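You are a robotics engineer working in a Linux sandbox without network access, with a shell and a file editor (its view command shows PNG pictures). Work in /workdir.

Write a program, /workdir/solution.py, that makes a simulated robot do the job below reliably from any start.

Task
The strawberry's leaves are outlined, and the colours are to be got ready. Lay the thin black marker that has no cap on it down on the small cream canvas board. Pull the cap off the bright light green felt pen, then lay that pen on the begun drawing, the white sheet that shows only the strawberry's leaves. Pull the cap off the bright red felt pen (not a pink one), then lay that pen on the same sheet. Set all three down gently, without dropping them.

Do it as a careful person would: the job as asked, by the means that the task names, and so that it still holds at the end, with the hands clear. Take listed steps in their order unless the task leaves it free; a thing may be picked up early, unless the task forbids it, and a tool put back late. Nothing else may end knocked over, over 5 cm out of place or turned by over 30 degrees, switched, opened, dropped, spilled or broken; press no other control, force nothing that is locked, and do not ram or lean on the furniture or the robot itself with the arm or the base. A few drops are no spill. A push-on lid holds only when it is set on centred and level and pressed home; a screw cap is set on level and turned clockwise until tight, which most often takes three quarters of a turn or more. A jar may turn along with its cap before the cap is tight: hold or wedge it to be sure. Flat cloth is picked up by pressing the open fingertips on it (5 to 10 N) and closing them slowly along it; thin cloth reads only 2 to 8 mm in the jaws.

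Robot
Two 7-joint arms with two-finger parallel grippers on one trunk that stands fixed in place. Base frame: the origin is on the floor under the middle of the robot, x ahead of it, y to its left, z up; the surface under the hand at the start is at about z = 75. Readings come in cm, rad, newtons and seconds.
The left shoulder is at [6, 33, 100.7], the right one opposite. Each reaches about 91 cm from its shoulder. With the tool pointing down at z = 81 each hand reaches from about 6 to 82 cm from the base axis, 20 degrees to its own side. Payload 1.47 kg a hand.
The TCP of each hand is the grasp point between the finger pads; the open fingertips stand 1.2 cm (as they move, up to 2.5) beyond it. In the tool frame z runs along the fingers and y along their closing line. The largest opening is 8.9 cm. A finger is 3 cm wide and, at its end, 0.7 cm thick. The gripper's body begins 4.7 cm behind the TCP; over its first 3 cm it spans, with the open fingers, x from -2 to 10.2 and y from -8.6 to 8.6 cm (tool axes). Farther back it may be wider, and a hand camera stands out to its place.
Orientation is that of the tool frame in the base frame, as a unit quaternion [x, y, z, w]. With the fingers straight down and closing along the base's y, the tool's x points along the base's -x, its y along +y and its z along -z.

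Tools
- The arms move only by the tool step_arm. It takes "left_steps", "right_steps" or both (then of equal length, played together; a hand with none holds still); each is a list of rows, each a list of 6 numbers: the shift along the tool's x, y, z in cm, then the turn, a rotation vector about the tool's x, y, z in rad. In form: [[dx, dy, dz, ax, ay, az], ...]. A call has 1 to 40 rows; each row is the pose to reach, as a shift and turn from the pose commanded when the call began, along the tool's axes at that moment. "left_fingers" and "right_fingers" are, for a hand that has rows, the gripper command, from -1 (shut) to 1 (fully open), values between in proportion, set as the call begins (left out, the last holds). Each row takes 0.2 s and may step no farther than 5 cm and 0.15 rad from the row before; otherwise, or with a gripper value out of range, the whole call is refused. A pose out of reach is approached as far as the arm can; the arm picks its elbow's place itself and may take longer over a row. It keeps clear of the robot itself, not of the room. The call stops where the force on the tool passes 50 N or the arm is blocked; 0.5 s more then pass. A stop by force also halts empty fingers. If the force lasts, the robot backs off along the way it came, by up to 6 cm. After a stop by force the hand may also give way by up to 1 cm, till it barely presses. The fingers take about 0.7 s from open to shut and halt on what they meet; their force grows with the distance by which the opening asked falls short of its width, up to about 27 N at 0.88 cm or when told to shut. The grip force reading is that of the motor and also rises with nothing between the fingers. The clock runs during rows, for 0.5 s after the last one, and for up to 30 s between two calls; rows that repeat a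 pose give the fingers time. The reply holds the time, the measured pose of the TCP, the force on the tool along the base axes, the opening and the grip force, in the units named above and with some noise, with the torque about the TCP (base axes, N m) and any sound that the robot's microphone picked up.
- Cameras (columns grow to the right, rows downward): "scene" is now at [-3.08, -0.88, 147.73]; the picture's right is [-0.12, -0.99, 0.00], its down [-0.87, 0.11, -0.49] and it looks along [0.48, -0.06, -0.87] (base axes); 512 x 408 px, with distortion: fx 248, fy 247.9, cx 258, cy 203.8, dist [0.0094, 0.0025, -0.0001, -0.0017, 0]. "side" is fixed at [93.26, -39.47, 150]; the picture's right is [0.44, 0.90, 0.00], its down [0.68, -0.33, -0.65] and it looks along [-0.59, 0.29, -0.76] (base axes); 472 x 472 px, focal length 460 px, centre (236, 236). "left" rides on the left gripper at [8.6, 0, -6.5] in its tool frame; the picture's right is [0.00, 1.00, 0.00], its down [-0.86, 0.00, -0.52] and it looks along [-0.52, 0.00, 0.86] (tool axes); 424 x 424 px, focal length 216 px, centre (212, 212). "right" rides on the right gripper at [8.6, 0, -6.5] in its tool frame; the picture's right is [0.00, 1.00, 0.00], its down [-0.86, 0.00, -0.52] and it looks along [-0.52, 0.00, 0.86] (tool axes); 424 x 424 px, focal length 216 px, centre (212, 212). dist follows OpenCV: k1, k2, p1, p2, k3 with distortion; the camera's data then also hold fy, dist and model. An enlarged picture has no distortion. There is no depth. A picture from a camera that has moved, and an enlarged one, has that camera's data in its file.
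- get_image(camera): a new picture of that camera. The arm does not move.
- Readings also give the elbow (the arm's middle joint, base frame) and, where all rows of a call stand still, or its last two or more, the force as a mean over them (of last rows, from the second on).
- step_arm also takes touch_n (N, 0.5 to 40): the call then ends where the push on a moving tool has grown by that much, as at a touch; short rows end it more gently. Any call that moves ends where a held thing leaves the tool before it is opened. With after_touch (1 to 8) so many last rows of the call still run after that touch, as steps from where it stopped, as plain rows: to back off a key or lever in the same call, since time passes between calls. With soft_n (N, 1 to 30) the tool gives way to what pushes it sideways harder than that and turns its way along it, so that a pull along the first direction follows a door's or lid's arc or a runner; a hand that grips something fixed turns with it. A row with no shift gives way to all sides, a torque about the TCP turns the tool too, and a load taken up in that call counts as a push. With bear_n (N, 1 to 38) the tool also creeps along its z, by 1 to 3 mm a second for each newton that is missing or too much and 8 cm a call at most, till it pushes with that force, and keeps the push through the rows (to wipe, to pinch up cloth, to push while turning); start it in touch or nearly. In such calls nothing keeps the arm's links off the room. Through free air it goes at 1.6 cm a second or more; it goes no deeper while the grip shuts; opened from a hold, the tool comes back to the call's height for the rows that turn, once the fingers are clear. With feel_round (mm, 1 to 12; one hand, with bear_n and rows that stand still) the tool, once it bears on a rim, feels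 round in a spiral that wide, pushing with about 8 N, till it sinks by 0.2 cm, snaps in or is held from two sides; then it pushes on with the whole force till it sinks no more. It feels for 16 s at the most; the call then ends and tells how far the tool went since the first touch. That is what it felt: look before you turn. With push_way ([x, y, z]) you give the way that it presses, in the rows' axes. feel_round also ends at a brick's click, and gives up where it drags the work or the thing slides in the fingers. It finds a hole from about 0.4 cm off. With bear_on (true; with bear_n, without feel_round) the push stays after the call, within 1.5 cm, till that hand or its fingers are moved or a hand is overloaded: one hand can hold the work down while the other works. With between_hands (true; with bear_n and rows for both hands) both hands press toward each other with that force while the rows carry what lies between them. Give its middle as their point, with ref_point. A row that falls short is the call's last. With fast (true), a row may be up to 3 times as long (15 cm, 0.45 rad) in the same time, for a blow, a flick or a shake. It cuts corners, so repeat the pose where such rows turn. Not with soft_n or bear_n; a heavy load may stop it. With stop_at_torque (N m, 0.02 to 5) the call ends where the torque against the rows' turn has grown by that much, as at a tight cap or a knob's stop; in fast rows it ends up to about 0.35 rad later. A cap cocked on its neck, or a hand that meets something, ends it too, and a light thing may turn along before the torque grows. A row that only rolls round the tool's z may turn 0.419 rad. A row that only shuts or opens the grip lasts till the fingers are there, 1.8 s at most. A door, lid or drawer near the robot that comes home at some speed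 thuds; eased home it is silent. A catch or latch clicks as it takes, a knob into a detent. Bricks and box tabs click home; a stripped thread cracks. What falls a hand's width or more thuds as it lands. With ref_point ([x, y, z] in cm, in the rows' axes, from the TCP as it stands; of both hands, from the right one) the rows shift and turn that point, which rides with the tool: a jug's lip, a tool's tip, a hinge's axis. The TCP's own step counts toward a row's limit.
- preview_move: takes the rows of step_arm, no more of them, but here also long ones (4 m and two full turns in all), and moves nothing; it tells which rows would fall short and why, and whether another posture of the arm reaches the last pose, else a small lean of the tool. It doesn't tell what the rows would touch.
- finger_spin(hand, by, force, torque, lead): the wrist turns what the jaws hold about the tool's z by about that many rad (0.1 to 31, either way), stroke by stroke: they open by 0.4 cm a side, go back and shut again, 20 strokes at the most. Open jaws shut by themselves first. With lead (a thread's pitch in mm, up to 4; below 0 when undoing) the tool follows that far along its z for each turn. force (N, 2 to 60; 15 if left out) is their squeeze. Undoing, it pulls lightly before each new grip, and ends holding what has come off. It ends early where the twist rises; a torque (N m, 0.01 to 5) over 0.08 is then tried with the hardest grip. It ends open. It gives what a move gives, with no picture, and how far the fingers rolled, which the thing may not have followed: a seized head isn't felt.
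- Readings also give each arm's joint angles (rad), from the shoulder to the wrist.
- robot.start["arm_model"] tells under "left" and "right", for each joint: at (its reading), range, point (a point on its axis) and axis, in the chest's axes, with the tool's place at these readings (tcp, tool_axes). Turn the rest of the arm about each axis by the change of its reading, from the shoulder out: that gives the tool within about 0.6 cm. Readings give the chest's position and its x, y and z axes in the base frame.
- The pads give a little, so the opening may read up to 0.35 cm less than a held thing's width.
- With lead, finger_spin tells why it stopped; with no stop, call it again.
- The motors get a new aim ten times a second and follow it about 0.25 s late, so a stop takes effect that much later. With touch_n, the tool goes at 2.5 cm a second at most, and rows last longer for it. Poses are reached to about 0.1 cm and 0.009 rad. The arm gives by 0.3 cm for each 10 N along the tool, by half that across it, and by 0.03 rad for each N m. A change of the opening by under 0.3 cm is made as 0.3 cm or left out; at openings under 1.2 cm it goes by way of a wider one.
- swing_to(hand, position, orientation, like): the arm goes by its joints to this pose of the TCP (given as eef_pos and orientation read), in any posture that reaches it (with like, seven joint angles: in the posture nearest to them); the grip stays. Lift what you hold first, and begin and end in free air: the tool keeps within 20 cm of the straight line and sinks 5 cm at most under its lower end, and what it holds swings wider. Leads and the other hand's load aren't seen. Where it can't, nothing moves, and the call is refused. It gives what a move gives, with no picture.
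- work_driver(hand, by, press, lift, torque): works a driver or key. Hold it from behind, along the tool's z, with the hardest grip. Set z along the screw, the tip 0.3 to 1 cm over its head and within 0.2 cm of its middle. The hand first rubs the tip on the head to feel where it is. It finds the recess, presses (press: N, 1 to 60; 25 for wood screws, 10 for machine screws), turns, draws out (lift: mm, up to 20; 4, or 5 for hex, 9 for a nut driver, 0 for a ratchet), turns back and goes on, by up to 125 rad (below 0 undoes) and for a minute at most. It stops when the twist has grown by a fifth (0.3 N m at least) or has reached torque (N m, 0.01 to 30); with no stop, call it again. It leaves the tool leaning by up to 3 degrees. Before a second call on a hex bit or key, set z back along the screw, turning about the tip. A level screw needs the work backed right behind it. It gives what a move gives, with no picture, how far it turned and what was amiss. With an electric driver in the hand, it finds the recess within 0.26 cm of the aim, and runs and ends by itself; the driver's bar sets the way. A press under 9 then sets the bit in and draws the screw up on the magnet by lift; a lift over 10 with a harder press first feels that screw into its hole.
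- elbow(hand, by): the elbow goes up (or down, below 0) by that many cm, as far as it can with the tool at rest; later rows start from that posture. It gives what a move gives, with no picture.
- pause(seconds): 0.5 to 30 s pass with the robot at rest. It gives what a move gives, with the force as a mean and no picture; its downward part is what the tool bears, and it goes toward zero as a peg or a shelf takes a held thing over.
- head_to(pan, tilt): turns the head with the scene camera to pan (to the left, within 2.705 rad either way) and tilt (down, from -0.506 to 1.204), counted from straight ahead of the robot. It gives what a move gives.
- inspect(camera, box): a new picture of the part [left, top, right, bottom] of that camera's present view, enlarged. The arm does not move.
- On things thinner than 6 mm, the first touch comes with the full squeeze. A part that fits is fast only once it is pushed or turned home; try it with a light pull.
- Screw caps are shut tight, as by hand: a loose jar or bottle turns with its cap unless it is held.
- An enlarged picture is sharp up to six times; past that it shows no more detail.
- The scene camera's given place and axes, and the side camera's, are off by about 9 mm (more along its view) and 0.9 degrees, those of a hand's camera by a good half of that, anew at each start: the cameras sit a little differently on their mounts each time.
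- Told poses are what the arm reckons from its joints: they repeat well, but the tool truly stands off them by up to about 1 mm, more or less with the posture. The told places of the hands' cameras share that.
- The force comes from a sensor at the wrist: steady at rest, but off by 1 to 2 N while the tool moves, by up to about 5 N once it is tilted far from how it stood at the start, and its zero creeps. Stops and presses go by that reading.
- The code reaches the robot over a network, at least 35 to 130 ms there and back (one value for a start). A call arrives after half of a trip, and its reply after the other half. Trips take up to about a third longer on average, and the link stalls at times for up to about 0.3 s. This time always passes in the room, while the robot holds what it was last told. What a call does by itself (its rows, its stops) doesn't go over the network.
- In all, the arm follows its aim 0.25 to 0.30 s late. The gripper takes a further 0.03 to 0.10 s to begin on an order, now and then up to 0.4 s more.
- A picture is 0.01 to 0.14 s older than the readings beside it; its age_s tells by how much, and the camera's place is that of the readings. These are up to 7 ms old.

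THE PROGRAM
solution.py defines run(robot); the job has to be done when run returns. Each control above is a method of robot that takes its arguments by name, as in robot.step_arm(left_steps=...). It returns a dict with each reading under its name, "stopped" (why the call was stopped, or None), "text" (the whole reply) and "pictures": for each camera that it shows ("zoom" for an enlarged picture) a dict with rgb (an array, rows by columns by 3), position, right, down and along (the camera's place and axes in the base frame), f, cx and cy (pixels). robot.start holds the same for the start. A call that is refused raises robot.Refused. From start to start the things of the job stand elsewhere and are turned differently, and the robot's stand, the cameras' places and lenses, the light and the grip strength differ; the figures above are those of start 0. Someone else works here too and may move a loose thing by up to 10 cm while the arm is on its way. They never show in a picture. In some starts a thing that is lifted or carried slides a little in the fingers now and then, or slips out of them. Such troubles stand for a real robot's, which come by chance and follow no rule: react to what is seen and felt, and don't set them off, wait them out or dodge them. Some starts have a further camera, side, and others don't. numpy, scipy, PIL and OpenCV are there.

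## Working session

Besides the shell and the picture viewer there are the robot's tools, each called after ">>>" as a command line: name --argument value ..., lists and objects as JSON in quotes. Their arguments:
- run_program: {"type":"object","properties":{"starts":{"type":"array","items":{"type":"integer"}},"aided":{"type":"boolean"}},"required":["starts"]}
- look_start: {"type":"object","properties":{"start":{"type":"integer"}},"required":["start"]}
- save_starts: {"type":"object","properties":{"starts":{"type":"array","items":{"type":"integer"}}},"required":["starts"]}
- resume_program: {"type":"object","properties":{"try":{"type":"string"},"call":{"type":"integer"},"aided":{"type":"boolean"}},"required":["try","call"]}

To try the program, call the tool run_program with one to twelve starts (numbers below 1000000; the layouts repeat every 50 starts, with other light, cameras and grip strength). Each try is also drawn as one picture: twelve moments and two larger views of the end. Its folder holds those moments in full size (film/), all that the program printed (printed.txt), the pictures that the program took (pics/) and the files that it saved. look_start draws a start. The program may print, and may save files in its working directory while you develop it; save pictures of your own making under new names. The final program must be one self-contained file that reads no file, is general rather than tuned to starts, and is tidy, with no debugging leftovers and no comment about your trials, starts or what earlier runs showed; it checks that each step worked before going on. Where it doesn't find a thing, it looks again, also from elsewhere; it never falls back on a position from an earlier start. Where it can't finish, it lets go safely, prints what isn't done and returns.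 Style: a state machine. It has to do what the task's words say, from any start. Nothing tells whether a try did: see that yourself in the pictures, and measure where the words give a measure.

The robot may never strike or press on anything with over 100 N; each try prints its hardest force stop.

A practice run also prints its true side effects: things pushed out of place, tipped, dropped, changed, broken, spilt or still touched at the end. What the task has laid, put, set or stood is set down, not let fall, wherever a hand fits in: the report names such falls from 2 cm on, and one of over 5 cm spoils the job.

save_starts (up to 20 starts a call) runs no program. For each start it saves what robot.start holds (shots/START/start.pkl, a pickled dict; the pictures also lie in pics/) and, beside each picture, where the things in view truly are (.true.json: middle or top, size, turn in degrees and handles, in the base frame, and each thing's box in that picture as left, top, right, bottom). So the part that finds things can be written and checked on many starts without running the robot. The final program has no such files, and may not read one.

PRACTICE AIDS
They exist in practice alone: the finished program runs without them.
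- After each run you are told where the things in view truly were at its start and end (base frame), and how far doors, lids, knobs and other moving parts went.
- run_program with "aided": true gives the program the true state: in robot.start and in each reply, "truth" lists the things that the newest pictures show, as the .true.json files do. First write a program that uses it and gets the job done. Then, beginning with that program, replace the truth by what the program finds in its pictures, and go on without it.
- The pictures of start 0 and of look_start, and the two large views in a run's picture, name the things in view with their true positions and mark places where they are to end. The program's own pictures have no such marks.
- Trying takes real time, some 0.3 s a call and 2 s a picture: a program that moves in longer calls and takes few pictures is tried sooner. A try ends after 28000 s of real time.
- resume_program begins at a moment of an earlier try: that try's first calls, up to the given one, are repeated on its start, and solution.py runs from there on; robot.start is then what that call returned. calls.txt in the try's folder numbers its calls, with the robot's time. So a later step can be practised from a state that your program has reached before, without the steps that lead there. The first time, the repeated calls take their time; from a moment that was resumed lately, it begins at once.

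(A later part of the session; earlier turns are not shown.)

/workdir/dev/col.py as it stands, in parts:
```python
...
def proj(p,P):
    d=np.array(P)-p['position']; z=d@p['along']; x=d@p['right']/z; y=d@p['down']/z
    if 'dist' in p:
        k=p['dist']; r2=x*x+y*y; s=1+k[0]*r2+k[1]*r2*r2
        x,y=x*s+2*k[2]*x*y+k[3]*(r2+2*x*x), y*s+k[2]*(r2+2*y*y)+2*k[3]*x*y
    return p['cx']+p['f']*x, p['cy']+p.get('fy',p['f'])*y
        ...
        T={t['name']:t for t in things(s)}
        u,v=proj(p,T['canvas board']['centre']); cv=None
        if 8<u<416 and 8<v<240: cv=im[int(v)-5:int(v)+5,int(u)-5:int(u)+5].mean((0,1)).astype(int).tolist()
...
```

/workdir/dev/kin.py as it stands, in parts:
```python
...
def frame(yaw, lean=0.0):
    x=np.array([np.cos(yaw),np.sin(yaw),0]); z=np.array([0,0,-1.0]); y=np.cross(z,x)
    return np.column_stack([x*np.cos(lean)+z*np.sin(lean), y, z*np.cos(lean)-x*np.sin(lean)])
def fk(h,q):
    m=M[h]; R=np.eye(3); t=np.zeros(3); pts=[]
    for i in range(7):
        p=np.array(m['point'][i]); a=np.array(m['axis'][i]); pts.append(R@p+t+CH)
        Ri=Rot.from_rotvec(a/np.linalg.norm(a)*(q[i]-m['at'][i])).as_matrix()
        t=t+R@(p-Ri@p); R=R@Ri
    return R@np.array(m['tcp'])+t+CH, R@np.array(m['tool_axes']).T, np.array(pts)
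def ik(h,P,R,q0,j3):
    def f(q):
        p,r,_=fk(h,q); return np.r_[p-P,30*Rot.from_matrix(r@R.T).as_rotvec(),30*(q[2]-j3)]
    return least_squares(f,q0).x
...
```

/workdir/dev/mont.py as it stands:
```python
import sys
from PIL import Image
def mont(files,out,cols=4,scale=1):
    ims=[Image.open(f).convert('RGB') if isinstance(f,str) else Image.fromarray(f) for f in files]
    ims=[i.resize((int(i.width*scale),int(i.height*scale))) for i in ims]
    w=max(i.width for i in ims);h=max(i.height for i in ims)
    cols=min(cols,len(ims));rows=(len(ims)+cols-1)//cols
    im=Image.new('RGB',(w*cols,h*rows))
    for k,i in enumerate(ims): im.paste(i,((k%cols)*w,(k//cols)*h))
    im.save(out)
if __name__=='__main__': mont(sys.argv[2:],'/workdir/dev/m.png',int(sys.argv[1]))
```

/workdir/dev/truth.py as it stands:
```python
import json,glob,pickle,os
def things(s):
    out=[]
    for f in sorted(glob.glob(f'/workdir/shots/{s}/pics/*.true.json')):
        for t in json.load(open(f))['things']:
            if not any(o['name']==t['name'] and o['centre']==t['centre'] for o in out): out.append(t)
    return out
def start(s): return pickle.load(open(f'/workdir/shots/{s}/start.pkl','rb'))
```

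View /workdir/dev/m.png

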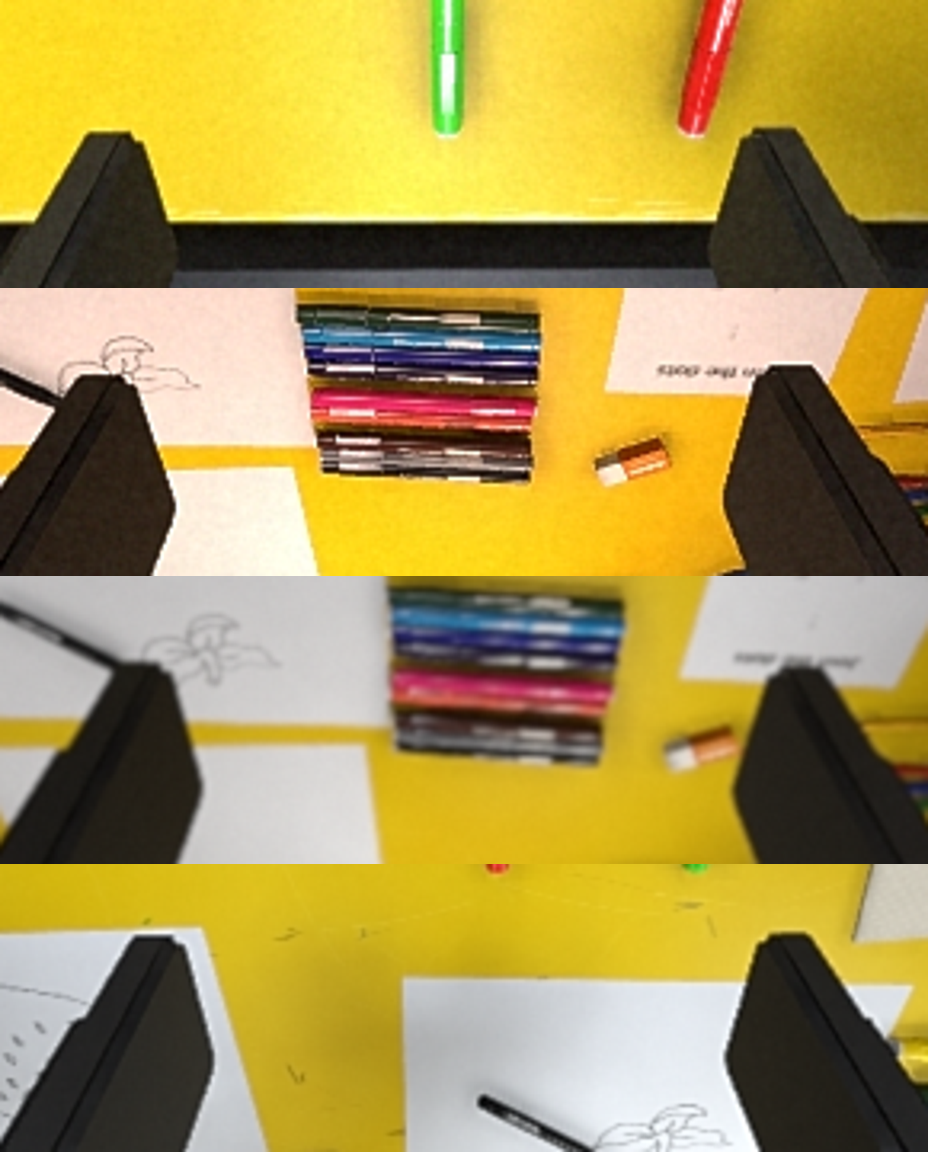

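```bash
mkdir -p /workdir/dev && cd /workdir/dev && cat > p1.py <<'E'
"""Lay the bare marker on the canvas board, then uncap the green and the red pen and lay them on the drawing.

The head camera finds things and the hand cameras fix their places just before each grip. A cap is pulled off with
the pen lying on the desk, one hand on each end. Lengths are in cm and angles in rad, in the robot's base frame.
"""
from dataclasses import dataclass, replace
from enum import Enum, auto
from math import atan2, ceil, cos, pi, radians, sin, sqrt
from typing import Callable

import cv2
import numpy as np
from scipy import ndimage
from scipy.spatial.transform import Rotation

DESK_Z = 75.0
FULL_GAP = 8.9
FINGER_WIDTH = 3.0
FINGER_THICKNESS = 0.7
FINGER_LINK = 5.5


# ---------------------------------------------------------------------------------------------------------- geometry

def heading(angle):
    return np.array([cos(angle), sin(angle)])


def wrap(angle, period=2 * pi):
    return (angle + period / 2) % period - period / 2


def distance(a, b):
    return float(np.linalg.norm(np.subtract(a, b)))


def tip_reach(gap):
    """How far the fingertips stand beyond the TCP: they swing forward on their links as they close."""
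    return sqrt(FINGER_LINK ** 2 - (gap / 2 - 0.9) ** 2) - 3.0


@dataclass(frozen=True)
class Box:
    """A rectangle on the desk, with its length along `angle`."""
    centre: np.ndarray
    angle: float
    length: float
    width: float

    @property
    def axes(self):
        return np.array([heading(self.angle), heading(self.angle + pi / 2)])

    def point(self, along, across=0.0):
        return self.centre + np.array([along, across]) @ self.axes

    def ends(self):
        return np.array([self.point(-self.length / 2), self.point(self.length / 2)])

    def grown(self, along, across):
        return replace(self, length=self.length + 2 * along, width=self.width + 2 * across)

    def depth(self, points):
        """How far each point lies inside the outline; below zero outside."""
        local = np.abs((np.asarray(points) - self.centre) @ self.axes.T)
        return np.minimum(self.length / 2 - local[..., 0], self.width / 2 - local[..., 1])

    def grid(self, cell):
        """Points that cover the box: columns run along it, rows across it."""
        counts = [2 * round(size / cell / 2) + 1 for size in (self.length, self.width)]
        along, across = np.meshgrid(*[(np.arange(n) - n // 2) * cell for n in counts])
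        return self.centre + np.stack([along, across], -1) @ self.axes


def square(centre, side):
    return Box(np.asarray(centre, float), 0.0, side, side)


WORKSPACE = Box(np.array([53.0, 0.0]), 0.0, 74.0, 140.0)


# ----------------------------------------------------------------------------------------------------------- colours
# Each test takes red, green and blue as parts of the picture's usual brightness.

def is_green(r, g, b):
    return (g > 1.45 * r) & (g > 2.0 * b) & (g > 0.35)


def is_red(r, g, b):
    return (r > 2.7 * g) & (r > 3.6 * b) & (r > 0.35)


def is_black(r, g, b):
    top, low = np.max([r, g, b], 0), np.min([r, g, b], 0)
    return (top < 0.5) & (top - low < 0.25)


def is_pale(r, g, b):
    top, low = np.max([r, g, b], 0), np.min([r, g, b], 0)
    return (top > 0.4) & (low > 0.52 * top)


def is_desk(r, g, b):
    return (g > 0.6 * r) & (g < 1.1 * r) & (b < 0.4 * r) & (r > 0.25)


@dataclass(frozen=True)
class Kind:
    """What a thing looks like: its colour, its outline and the height at which that outline is seen."""
    name: str
    colour: Callable
    length: float
    width: float
    height: float
    lengths: tuple = ()


MARKER = Kind("black marker", is_black, 11.6, 1.0, 0.5, (10.3, 13.3))
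GREEN_PEN = Kind("green pen", is_green, 13.6, 1.3, 0.65, (11.5, 16.2))
RED_PEN = replace(GREEN_PEN, name="red pen", colour=is_red)
BOARD = Kind("canvas board", is_pale, 15.0, 10.0, 0.4)
SHEET = Kind("begun drawing", is_pale, 29.7, 21.0, 0.0)


# ---------------------------------------------------------------------------------------------------------- pictures

class Picture:
    """One camera picture that can be sampled at places on the desk."""

    def __init__(self, data):
        self.data = data
        self.position = np.array(data["position"], float)
        self.axes = np.array([data["right"], data["down"], data["along"]], float)
        rgb = cv2.GaussianBlur(data["rgb"].astype(np.float32), (0, 0), 0.6)
        self.rgb = rgb / np.percentile(rgb.max(2), 65)
        self.usable = np.ones(rgb.shape[:2], np.uint8)

    def project(self, points):
        """Pixels (column, row) of points in space; far outside the picture for points behind the camera."""
        local = (np.asarray(points, float) - self.position) @ self.axes.T
        ahead = local[..., 2] > 0.1
        x, y = (local[..., i] / np.where(ahead, local[..., 2], 1.0) for i in (0, 1))
        k1, k2, p1, p2, k3 = self.data.get("dist", np.zeros(5))
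        r2 = x * x + y * y
        radial = 1 + r2 * (k1 + r2 * (k2 + r2 * k3))
        x, y = (x * radial + 2 * p1 * x * y + p2 * (r2 + 2 * x * x),
                y * radial + 2 * p2 * x * y + p1 * (r2 + 2 * y * y))
        pixels = np.stack([self.data["cx"] + self.data["f"] * x,
                           self.data["cy"] + self.data.get("fy", self.data["f"]) * y], -1)
        return np.where(ahead[..., None], pixels.clip(-1e4, 1e4), -1e4)

    def sample(self, points, height):
        """Colours at a grid of desk points, and which of the points are in view."""
        lifted = np.concatenate([points, np.full(points.shape[:-1] + (1,), DESK_Z + height)], -1)
        pixels = (self.project(lifted) - 0.5).astype(np.float32)
        rgb = cv2.remap(self.rgb, pixels, None, cv2.INTER_LINEAR, borderMode=cv2.BORDER_REPLICATE)
        return np.moveaxis(rgb, -1, 0), cv2.remap(self.usable, pixels, None, cv2.INTER_NEAREST) > 0

    def match(self, points, height, colour):
        rgb, seen = self.sample(points, height)
        return colour(*rgb) & seen, seen

    def mask_gripper(self, tcp, tool, gap):
        """Leave out the part of a hand camera's picture that the fingers, their links and the palm fill."""
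        tip, inner = tip_reach(gap), gap / 2 - 0.15
        finger = [(inner, tip + 0.25), (inner + 1.15, tip + 0.25), (inner + 1.7, tip - 3.6), (inner, tip - 6.5)]
        link = [(inner + 0.3, tip - 3.2), (inner + 2.2, tip - 3.2), (inner + 5.5, -4.5), (inner - 1.0, -4.5)]
        palm = [(-8.6, -3.6), (8.6, -3.6), (8.6, -5.0), (-8.6, -5.0)]
        for outline in (finger, link, palm):
            for side in (-1, 1):
                corners = np.array([(x, side * y, z) for y, z in outline for x in (-1.7, 1.7)])
                pixels = self.project(tcp + corners @ tool.T).astype(np.int32)
                cv2.fillConvexPoly(self.usable, cv2.convexHull(pixels), 0)


class HandEye:
    """Corrects a hand camera's stated place by where its pictures show the wide open fingertips."""

    def __init__(self):
        self.brightest = None
        self.offset = np.zeros(3)

    def picture(self, data, tcp, tool, gap):
        picture = Picture(data)
        if gap > FULL_GAP - 0.15:
            self._learn(picture, tcp, tool, gap)
        picture.position += tool @ self.offset
        picture.mask_gripper(tcp, tool, gap)
        return picture

    def _learn(self, picture, tcp, tool, gap):
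        light = picture.rgb.max(2)
        self.brightest = light if self.brightest is None else np.maximum(self.brightest, light)
        span = gap + FINGER_THICKNESS
        tips = tcp + np.array([(FINGER_WIDTH / 2, side * span / 2, tip_reach(gap)) for side in (-1, 1)]) @ tool.T
        found = [self._fingertip(pixel) for pixel in picture.project(tips)]
        if any(pixel is None for pixel in found) or abs(found[0][1] - found[1][1]) > 7:
            return
        rays = (np.array(found) - [picture.data["cx"], picture.data["cy"]]) / picture.data["f"]
        middle = np.append(rays.mean(0), 1.0) * span / distance(*rays)
        offset = tool.T @ (tips.mean(0) - middle @ picture.axes - picture.position)
        if np.linalg.norm(offset) < 1.6:
            self.offset = offset

    def _fingertip(self, expected, radius=32):
        """The middle of the dark finger's top edge near the expected pixel."""
        left, top = (int(v) - radius for v in expected)
        dark = self.brightest[top:top + 2 * radius, left:left + 2 * radius] < 0.6
        labels, _ = ndimage.label(ndimage.binary_opening(dark, np.ones((3, 8))))
        at_bottom = labels[-1][labels[-1] > 0]
        if not at_bottom.size:
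            return None
        finger = labels == np.bincount(at_bottom).argmax()
        row = int(finger.any(1).argmax())
        if not 0 < row < 2 * radius - 6 or finger[row + 2].sum() > 24:
            return None
        return np.array([left + np.nonzero(finger[row + 1:row + 4])[1].mean() + 0.5, top + row])


# ---------------------------------------------------------------------------------------------------- finding things

def best_fits(picture, kind, area, cell, angles, count=1):
    """The places in the area where the kind's outline is best filled with its colour and least surrounded by it."""
    reach = np.hypot(area.length, area.width) + np.hypot(kind.length, kind.width) + 4
    points = square(area.centre, reach).grid(cell)
    hit, seen = picture.match(points, kind.height, kind.colour)
    layers = np.dstack([hit, seen, area.depth(points) >= 0]).astype(np.float32)
    middle = len(points) // 2
    inner = tuple(2 * round(size / cell / 2 - 0.5) + 1 for size in (kind.length, kind.width))
    outer = tuple(n + 2 * round(1.2 / cell) for n in inner)
    off_centre = np.hypot(*(np.indices(hit.shape) - middle)) * cell
    fits = []
    for angle in angles:
        turn = cv2.getRotationMatrix2D((middle, middle), np.degrees(angle), 1.0)
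        hits, seens, allowed = cv2.split(cv2.warpAffine(layers, turn, hit.shape))
        inside, around, visible = (cv2.boxFilter(layer, -1, size, normalize=False)
                                   for layer, size in ((hits, inner), (hits, outer), (seens, inner)))
        score = (2 * inside - visible - (around - inside)) / np.prod(inner) - 2e-4 * off_centre
        score[allowed < 0.5] = -1.0
        for _ in range(count):
            row, column = np.unravel_index(score.argmax(), score.shape)
            centre = Box(area.centre, angle, 0, 0).point((column - middle) * cell, (row - middle) * cell)
            fits.append((float(score[row, column]), Box(centre, angle, kind.length, kind.width)))
            cv2.ellipse(score, (int(column), int(row)), inner, 0, 0, 360, -1.0, -1)
    chosen = []
    for score, box in sorted(fits, key=lambda fit: -fit[0]):
        if score > 0 and all(other.grown(0, 0.7).depth(box.centre) < 0 for other in chosen):
            chosen.append(box)
    return chosen[:count]


def find_flats(picture, kind, area, least_seen=0.7):
    """Boards or sheets of the kind's size, best first."""
    found = []
    for rough in best_fits(picture, kind, area, 0.5, np.radians(np.arange(0, 180, 4)), count=4):
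        angles = rough.angle + np.radians(np.arange(-4, 4.1, 1))
        for box in best_fits(picture, kind, square(rough.centre, 2.0), 0.15, angles):
            points = box.grown(1.6, 1.6).grid(0.25)
            hit, seen = picture.match(points, kind.height, kind.colour)
            inside, outside = box.depth(points) > 0.4, box.depth(points) < -0.6
            if (seen[inside].mean() > least_seen and hit[inside & seen].mean() > 0.78
                    and hit[outside].sum() < 0.3 * seen[outside].sum()):
                found.append(box)
    return found


def trace_rod(picture, kind, rough, cell=0.05):
    """The axis, ends and thickness of a pen that lies about where `rough` is, or None unless all of it shows."""
    box = rough
    for slack in (0.7, 0.4):
        strip = replace(box, length=kind.length + 9, width=kind.width + 2 * slack)
        hit, seen = picture.match(strip.grid(cell), kind.height, kind.colour)
        rows, columns = hit.shape
        runs, count = ndimage.label(ndimage.binary_closing(hit.sum(0) * cell >= 0.2, np.ones(round(0.6 / cell))))
        if not count:
            return None
        run = np.nonzero(runs == np.bincount(runs)[1:].argmax() + 1)[0]
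        low, high = hit.argmax(0), rows - 1 - hit[::-1].argmax(0)
        widths = np.where(hit.any(0), high - low + 1, 0) * cell
        full = run[np.abs(widths[run] - np.percentile(widths[run], 65)) < 0.2]
        if len(full) * cell < 4:
            return None
        slope, offset = np.polyfit(full - columns // 2, (low + high)[full] / 2 - rows // 2, 1)
        middle = (run[0] + run[-1]) / 2 - columns // 2
        box = Box(strip.point(middle * cell, (offset + slope * middle) * cell), strip.angle + np.arctan(slope),
                  len(run) * cell, float(np.median(widths[full])))
    if not seen[rows // 2, max(run[0] - 6, 0):run[-1] + 7].all():
        return None
    # Seen at a slant, the top of a blunt end reaches past the true end.
    sight = (box.ends() - picture.position[:2]) @ heading(box.angle) * [-1, 1]
    excess = kind.height * sight.clip(0) / (picture.position[2] - DESK_Z - kind.height)
    return replace(box, centre=box.point((excess[0] - excess[1]) / 2), length=box.length - excess.sum())


def find_rod(picture, kind, area):
    """The marker or pen of this kind in the area, or None."""
    for rough in best_fits(picture, kind, area, 0.25, np.radians(np.arange(0, 180, 5)), count=3):
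        rod = trace_rod(picture, kind, rough)
        if rod and kind.lengths[0] < rod.length < kind.lengths[1] and 0.55 < rod.width / kind.width < 1.5:
            return rod
    return None
E
cat > t1.py <<'E'
from p1 import *
from truth import *
import time
np.set_printoptions(precision=2,suppress=True,linewidth=170)
offs=[];errs=[]
from mont import mont
L=[]
for s in range(30):
    st=start(s);TT=things(s);T={t['name']:t for t in TT}
    g=np.array(T['lime felt pen']['centre'][:2])
    tr={GREEN_PEN:g-[0.52,0],RED_PEN:g-[0.52,10],MARKER:np.array(T['fine marker']['centre'][:2])}
    for h in('left','right'):
        tcp=np.array(st[h+'_eef_pos']);R=Rotation.from_quat(st[h+'_orientation']).as_matrix()
        e=HandEye();p=e.picture(st['pictures'][h],tcp,R,8.89)
        raw=Picture(st['pictures'][h])
        out=f'{s} {h} off {e.offset}'
        if e.offset.any(): offs.append(e.offset)
        for k,c in tr.items():
            a=find_rod(p,k,square(c,20));b=find_rod(raw,k,square(c,20))
            if a and b:
                out+=f' | {k.name[:5]} {a.centre-c} raw {b.centre-c} L{a.length:.1f} w{a.width:.2f} a{np.degrees(wrap(a.angle,pi)):.1f}'
                if k!=MARKER: errs.append(np.r_[a.centre-c,b.centre-c])
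        print(out)
        if s<2: L.append((st['pictures'][h]['rgb']*(0.5+0.5*p.usable[...,None])+(1-p.usable[...,None])*np.array([100,0,0])).astype(np.uint8))
print(len(offs),np.mean(offs,0),np.std(offs,0));print(np.mean(errs,0),np.std(errs,0))
import json
from PIL import Image
for f,gap in (('003_start2/pics/011_left',3.57),('003_start2/pics/016_left',1.29),('004_start2/pics/083_left',3.53),('004_start2/pics/080_right',1.29)):
    d=json.load(open('../runs/'+f+'.json'));d['rgb']=np.array(Image.open('../runs/'+f+'.png').convert('RGB'))
    p=Picture(d);A=np.array([[0,1,0],[-.8556,0,-.5176],[-.5176,0,.8556]]);R=p.axes.T@A
    tcp=p.position-R@[8.6,0,-6.5];p.mask_gripper(tcp,R,gap)
    L.append((d['rgb']*(0.5+0.5*p.usable[...,None])+(1-p.usable[...,None])*np.array([100,0,0])).astype(np.uint8))
mont(L,'m.png',4)
E
time python3 t1.py | cut -c1-230
```

```text
0 left off [ 0.12  0.25 -0.21]
0 right off [-0.41 -0.24 -0.04] | green [-0.03  0.11] raw [-0.48  0.32] L14.5 w1.35 a0.5 | red p [-0.01  0.1 ] raw [-0.43  0.32] L14.3 w1.15 a0.4
1 left off [-0.52  0.16  0.41] | green [ 0.51 -0.06] raw [-0.02 -0.54] L14.5 w1.43 a0.7
1 right off [-0.02  0.32  0.82]
2 left off [0.4  0.18 0.54] | green [ 0.19 -0.27] raw [ 0.69 -0.71] L14.6 w1.35 a-0.3 | red p [ 0.14 -0.34] raw [ 0.66 -0.94] L14.5 w1.45 a-0.5
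2 right off [ 0.08 -0.07  0.36] | green [ 0.36 -0.13] raw [0.49 0.06] L14.5 w1.25 a0.3 | black [-0.07 -0.42] raw [ 0.36 -0.29] L11.4 w1.00 a52.0
3 left off [-0.16 -0.23  0.22] | green [0.13 0.18] raw [-0.04  0.29] L14.4 w1.35 a0.2
3 right off [ 0.03  0.4  -0.61] | black [-0.59 -0.68] raw [-0.85 -1.48] L11.4 w0.95 a52.8
4 left off [-0.3   0.38  0.95]
4 right off [-0.75 -0.82 -0.47]
5 left off [-0.54  0.17 -0.  ]
5 right off [-0.36  0.48  0.22]
6 left off [ 0.08 -0.34 -0.66] | green [0.24 0.33] raw [0.29 1.1 ] L14.5 w1.50 a0.3
6 right off [-0.12  0.25  0.23]
7 left off [-0.57 -0.73  0.73]
7 right off [-0.02  0.54 -0.19] | green [-0.28 -0.08] raw [-0.3  -0.71] L14.5 w1.30 a-0.0 | red p [-0.23 -0.02] raw [-0.25 -0.6 ] L14.3 w1.10 a0.1
8 left off [-0.15  0.08  0.11]
8 right off [-0.16 -0.18 -0.24] | green [ 0.13 -0.13] raw [-0.14 -0.07] L14.3 w1.25 a0.3 | black [-0.58 -0.66] raw [-1.1  -0.52] L11.0 w1.05 a52.4
9 left off [ 0.71 -0.34  0.21] | green [0.23 0.03] raw [0.98 0.27] L14.6 w1.30 a-0.0 | red p [0.23 0.07] raw [0.98 0.25] L14.4 w1.45 a-0.1
9 right off [ 0.27 -0.06  0.35] | green [0.24 0.31] raw [0.51 0.54] L14.6 w1.30 a-0.3
10 left off [-0.66 -0.04  0.33]
10 right off [-0.26  0.11  0.34] | green [ 0.24 -0.23] raw [ 0.01 -0.22] L14.5 w1.25 a0.2 | black [-0.36 -0.62] raw [-0.3  -0.65] L11.2 w0.93 a52.4
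11 left off [-0.17 -0.12  0.19] | green [0.3  0.09] raw [0.17 0.09] L14.5 w1.40 a-0.2
11 right off [ 0.08 -0.07 -0.45] | green [ 0.16 -0.22] raw [ 0.13 -0.32] L14.5 w1.25 a-0.2 | red p [ 0.16 -0.12] raw [ 0.13 -0.1 ] L14.4 w1.10 a-0.2 | black [-0.57 -0.82] raw [-0.97 -0.85] L11.3 w1.05 a52.0
12 left off [-0.17  0.15  1.05] | black [-0.04 -0.41] raw [ 0.7  -1.23] L11.6 w1.25 a51.6
12 right off [0. 0. 0.]
13 left off [-0.85  0.54  0.34] | green [0.5  0.61] raw [-0.35 -0.14] L14.4 w1.45 a0.0
13 right off [-0.41 -0.31  0.35]
14 left off [ 0.04 -0.15  0.91]
14 right off [-0.41 -0.19  0.14] | green [ 0.4  -0.13] raw [0.   0.12] L14.5 w1.30 a-0.3 | red p [ 0.33 -0.05] raw [-0.07  0.17] L14.4 w1.10 a-0.3
15 left off [0. 0. 0.]
15 right off [-0.44  0.77  0.73]
16 left off [ 0.43 -0.08  0.1 ] | green [0.58 0.17] raw [1.06 0.2 ] L14.5 w1.30 a-0.0 | red p [0.63 0.25] raw [1.1  0.26] L14.3 w1.40 a-0.3
16 right off [ 0.96  0.16 -0.75] | green [0.14 0.09] raw [ 1.09 -0.47] L14.5 w1.30 a-0.3 | red p [0.14 0.11] raw [ 1.09 -0.24] L14.5 w1.15 a-0.2
17 left off [ 0.11 -0.45  0.27]
17 right off [ 0.18 -0.11  0.08] | green [0.41 0.19] raw [0.58 0.34] L14.4 w1.15 a-1.0
18 left off [-0.63  0.1   1.24] | green [-0.07 -0.03] raw [-0.55 -0.85] L14.6 w1.40 a0.1
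18 right off [-0.59  0.34  0.18] | green [ 0.06 -0.11] raw [-0.54 -0.35] L14.5 w1.35 a-0.4 | red p [ 0.03 -0.01] raw [-0.54 -0.32] L14.4 w1.15 a-0.3 | black [-1.06 -0.85] raw [-1.45 -1.11] L10.8 w0.85 a52.3
19 left off [0. 0. 0.]
19 right off [-0.71  0.38  0.14]
20 left off [-0.18  0.25  0.9 ] | green [0.3  0.25] raw [ 0.27 -0.42] L14.4 w1.30 a-0.3 | red p [0.27 0.39] raw [ 0.25 -0.52] L14.4 w1.50 a-0.4
20 right off [ 0.01 -0.59 -0.66] | green [ 0.17 -0.35] raw [ 0.17 -0.16] L14.4 w1.35 a0.2 | red p [ 0.22 -0.23] raw [0.17 0.15] L14.3 w1.15 a0.2
21 left off [ 0.43  0.01 -0.1 ] | green [-0.15  0.49] raw [0.25 0.55] L14.4 w1.40 a-0.8
21 right off [-0.78 -0.06  0.91] | green [ 0.31 -0.24] raw [-0.44  0.24] L14.5 w1.25 a0.0 | red p [ 0.33 -0.14] raw [-0.42  0.08] L14.4 w1.15 a-0.1
22 left off [-0.77  0.05 -0.06]
22 right off [-0.14  0.02  0.41]
23 left off [ 0.17 -0.19 -0.37] | green [ 0.36 -0.21] raw [0.46 0.18] L14.6 w1.40 a0.5
23 right off [ 0.37 -0.19 -0.35]
24 left off [ 0.41  0.52 -0.55]
24 right off [-0.62  0.16  0.59]
25 left off [-0.19 -0.47  0.05] | black [-0.2  -0.11] raw [-0.36  0.32] L11.2 w1.05 a51.8
25 right off [-0.32 -0.22  0.37] | black [-0.5  -1.01] raw [-0.5  -0.49] L11.4 w0.90 a51.7
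26 left off [-0.36  0.04  0.27]
26 right off [0.23 0.18 0.71] | green [-0.16 -0.2 ] raw [ 0.61 -0.09] L14.0 w1.20 a-0.1 | black [-1.15 -0.78] raw [ 0.45 -0.82] L10.8 w1.20 a52.6
27 left off [0. 0. 0.] | green [-0.33 -0.25] raw [-0.33 -0.25] L15.3 w1.50 a0.4
27 right off [-0.56 -0.09  1.09] | black [-0.33 -0.57] raw [ 0.11 -0.29] L11.2 w0.95 a52.2
28 left off [ 0.4  -0.2   0.06] | green [0.18 0.21] raw [0.58 0.38] L14.4 w1.35 a0.1
28 right off [-0.3   0.31  0.75] | green [-0.17 -0.3 ] raw [-0.37 -0.14] L14.4 w1.40 a-0.1 | red p [-0.17 -0.2 ] raw [-0.32 -0.3 ] L14.3 w1.10 a0.0
29 left off [-0.13  0.59  0.54] | green [ 0.49 -0.03] raw [ 0.39 -1.  ] L14.5 w1.45 a0.5
29 right off [-0.13 -0.58  0.09] | green [0.05 0.04] raw [-0.07  0.65] L14.5 w1.25 a0.2
56 [-0.15  0.01  0.22] [0.4  0.33 0.48]
[ 0.17 -0.    0.17 -0.07] [0.23 0.22 0.5  0.44]
real	0m20.461s
user	0m20.128s
sys	0m0.248s
```

View /workdir/dev/m.png

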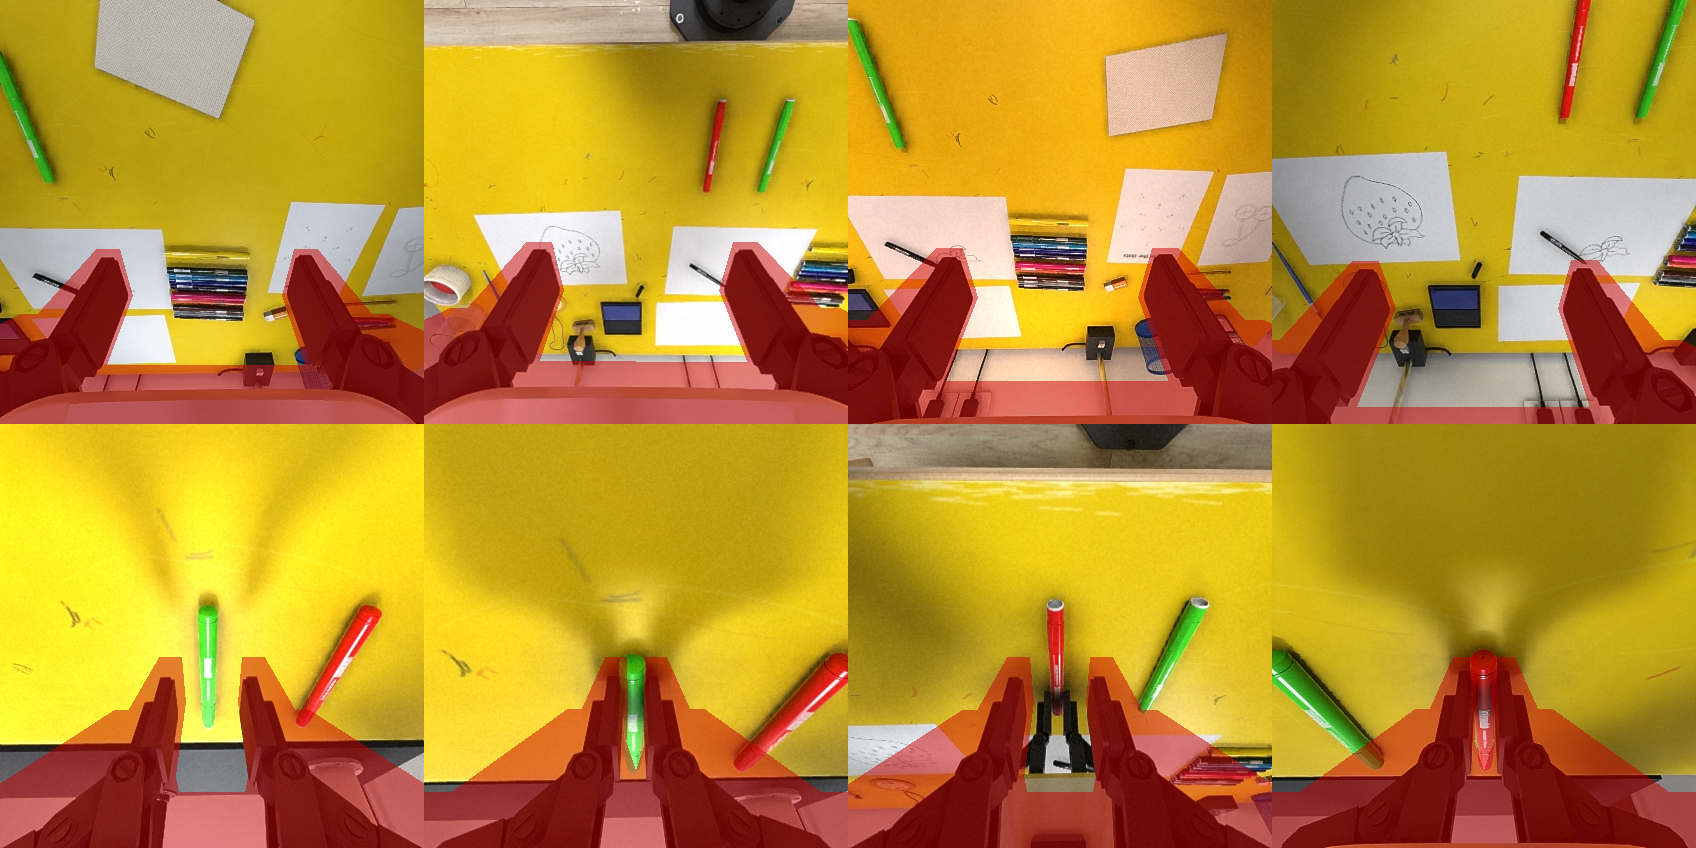

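```bash
cd /workdir/dev && python3 -c "
from kin import *
from truth import *
np.set_printoptions(precision=2,suppress=True,linewidth=150)
b=np.radians(-45)
P=np.array([6+37*np.cos(b),-33+37*np.sin(b),95])
for j3 in (1.6,1.75,1.9):
    q=ik('right',P,frame(b,0),[-2.3,.9,1.75,2.3,-.8,1.4,.7],j3); print(P,q,fk('right',q)[2][3:].ravel())
def ik2(h,P,R,q0):
    def f(q):
        p,r,_=fk(h,q); return np.r_[p-P,30*Rot.from_matrix(r@R.T).as_rotvec(),30*(q[1]-q0[1])]
    return least_squares(f,q0).x
for j2 in (.8,1.0):
    q=ik2('right',P,frame(b,0),[-2.3,j2,1.75,2.3,-.8,1.4,.7]); print(P,q,fk('right',q)[2][3:].ravel())
    print(fk('left',q)[0],fk('left',q)[1][:,0])
for s in (1,14):
  for t in things(s):
    if 'corners' in t: print(t['name'],t['corners'])
"
```

```text
[ 32.16 -59.16  95.  ] [-2.35  0.32  1.66  2.13 -0.33  1.2   0.27] [  3.62 -42.89 128.68  31.63 -61.41 118.42  31.63 -61.41 118.42  37.25 -64.21 107.82]
[ 32.16 -59.16  95.  ] [-2.4   0.77  1.84  2.23 -0.73  1.33  0.6 ] [ -4.85 -49.87 122.69  28.04 -61.27 118.09  28.04 -61.27 118.09  35.04 -62.15 107.98]
[ 32.16 -59.16  95.  ] [-2.43  0.96  1.95  2.29 -0.86  1.44  0.71] [ -8.17 -51.61 119.11  25.91 -60.07 118.82  25.91 -60.07 118.82  33.32 -60.42 108.98]
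[ 32.16 -59.16  95.  ] [-2.62  0.8   2.06  2.36 -0.72  1.31  0.61] [ -8.45 -46.62 122.88  24.68 -57.8  119.68  24.68 -57.8  119.68  32.16 -59.16 109.98]
[32.15 59.16 94.99] [ 0.71  0.71 -0.  ]
[ 32.16 -59.16  95.  ] [-2.48  1.    2.02  2.34 -0.87  1.46  0.73] [ -9.66 -51.04 118.46  24.57 -58.76 119.68  24.57 -58.76 119.68  32.16 -59.16 109.98]
[32.15 59.16 94.99] [ 0.71  0.71 -0.  ]
begun strawberry drawing [[72.2, -22.7, 75.0], [73.0, 7.0, 75.0], [52.0, 7.5, 75.0], [51.2, -22.2, 75.0]]
strawberry colouring page [[69.5, -62.0, 75.0], [68.5, -32.3, 75.0], [47.5, -33.0, 75.0], [48.5, -62.7, 75.0]]
begun strawberry drawing [[72.2, -27.7, 75.0], [73.0, 2.0, 75.0], [52.0, 2.5, 75.0], [51.2, -27.2, 75.0]]
dot-to-dot sheet [[68.9, 36.8, 75.0], [47.9, 37.9, 75.0], [47.1, 23.2, 75.0], [68.1, 22.0, 75.0]]
```

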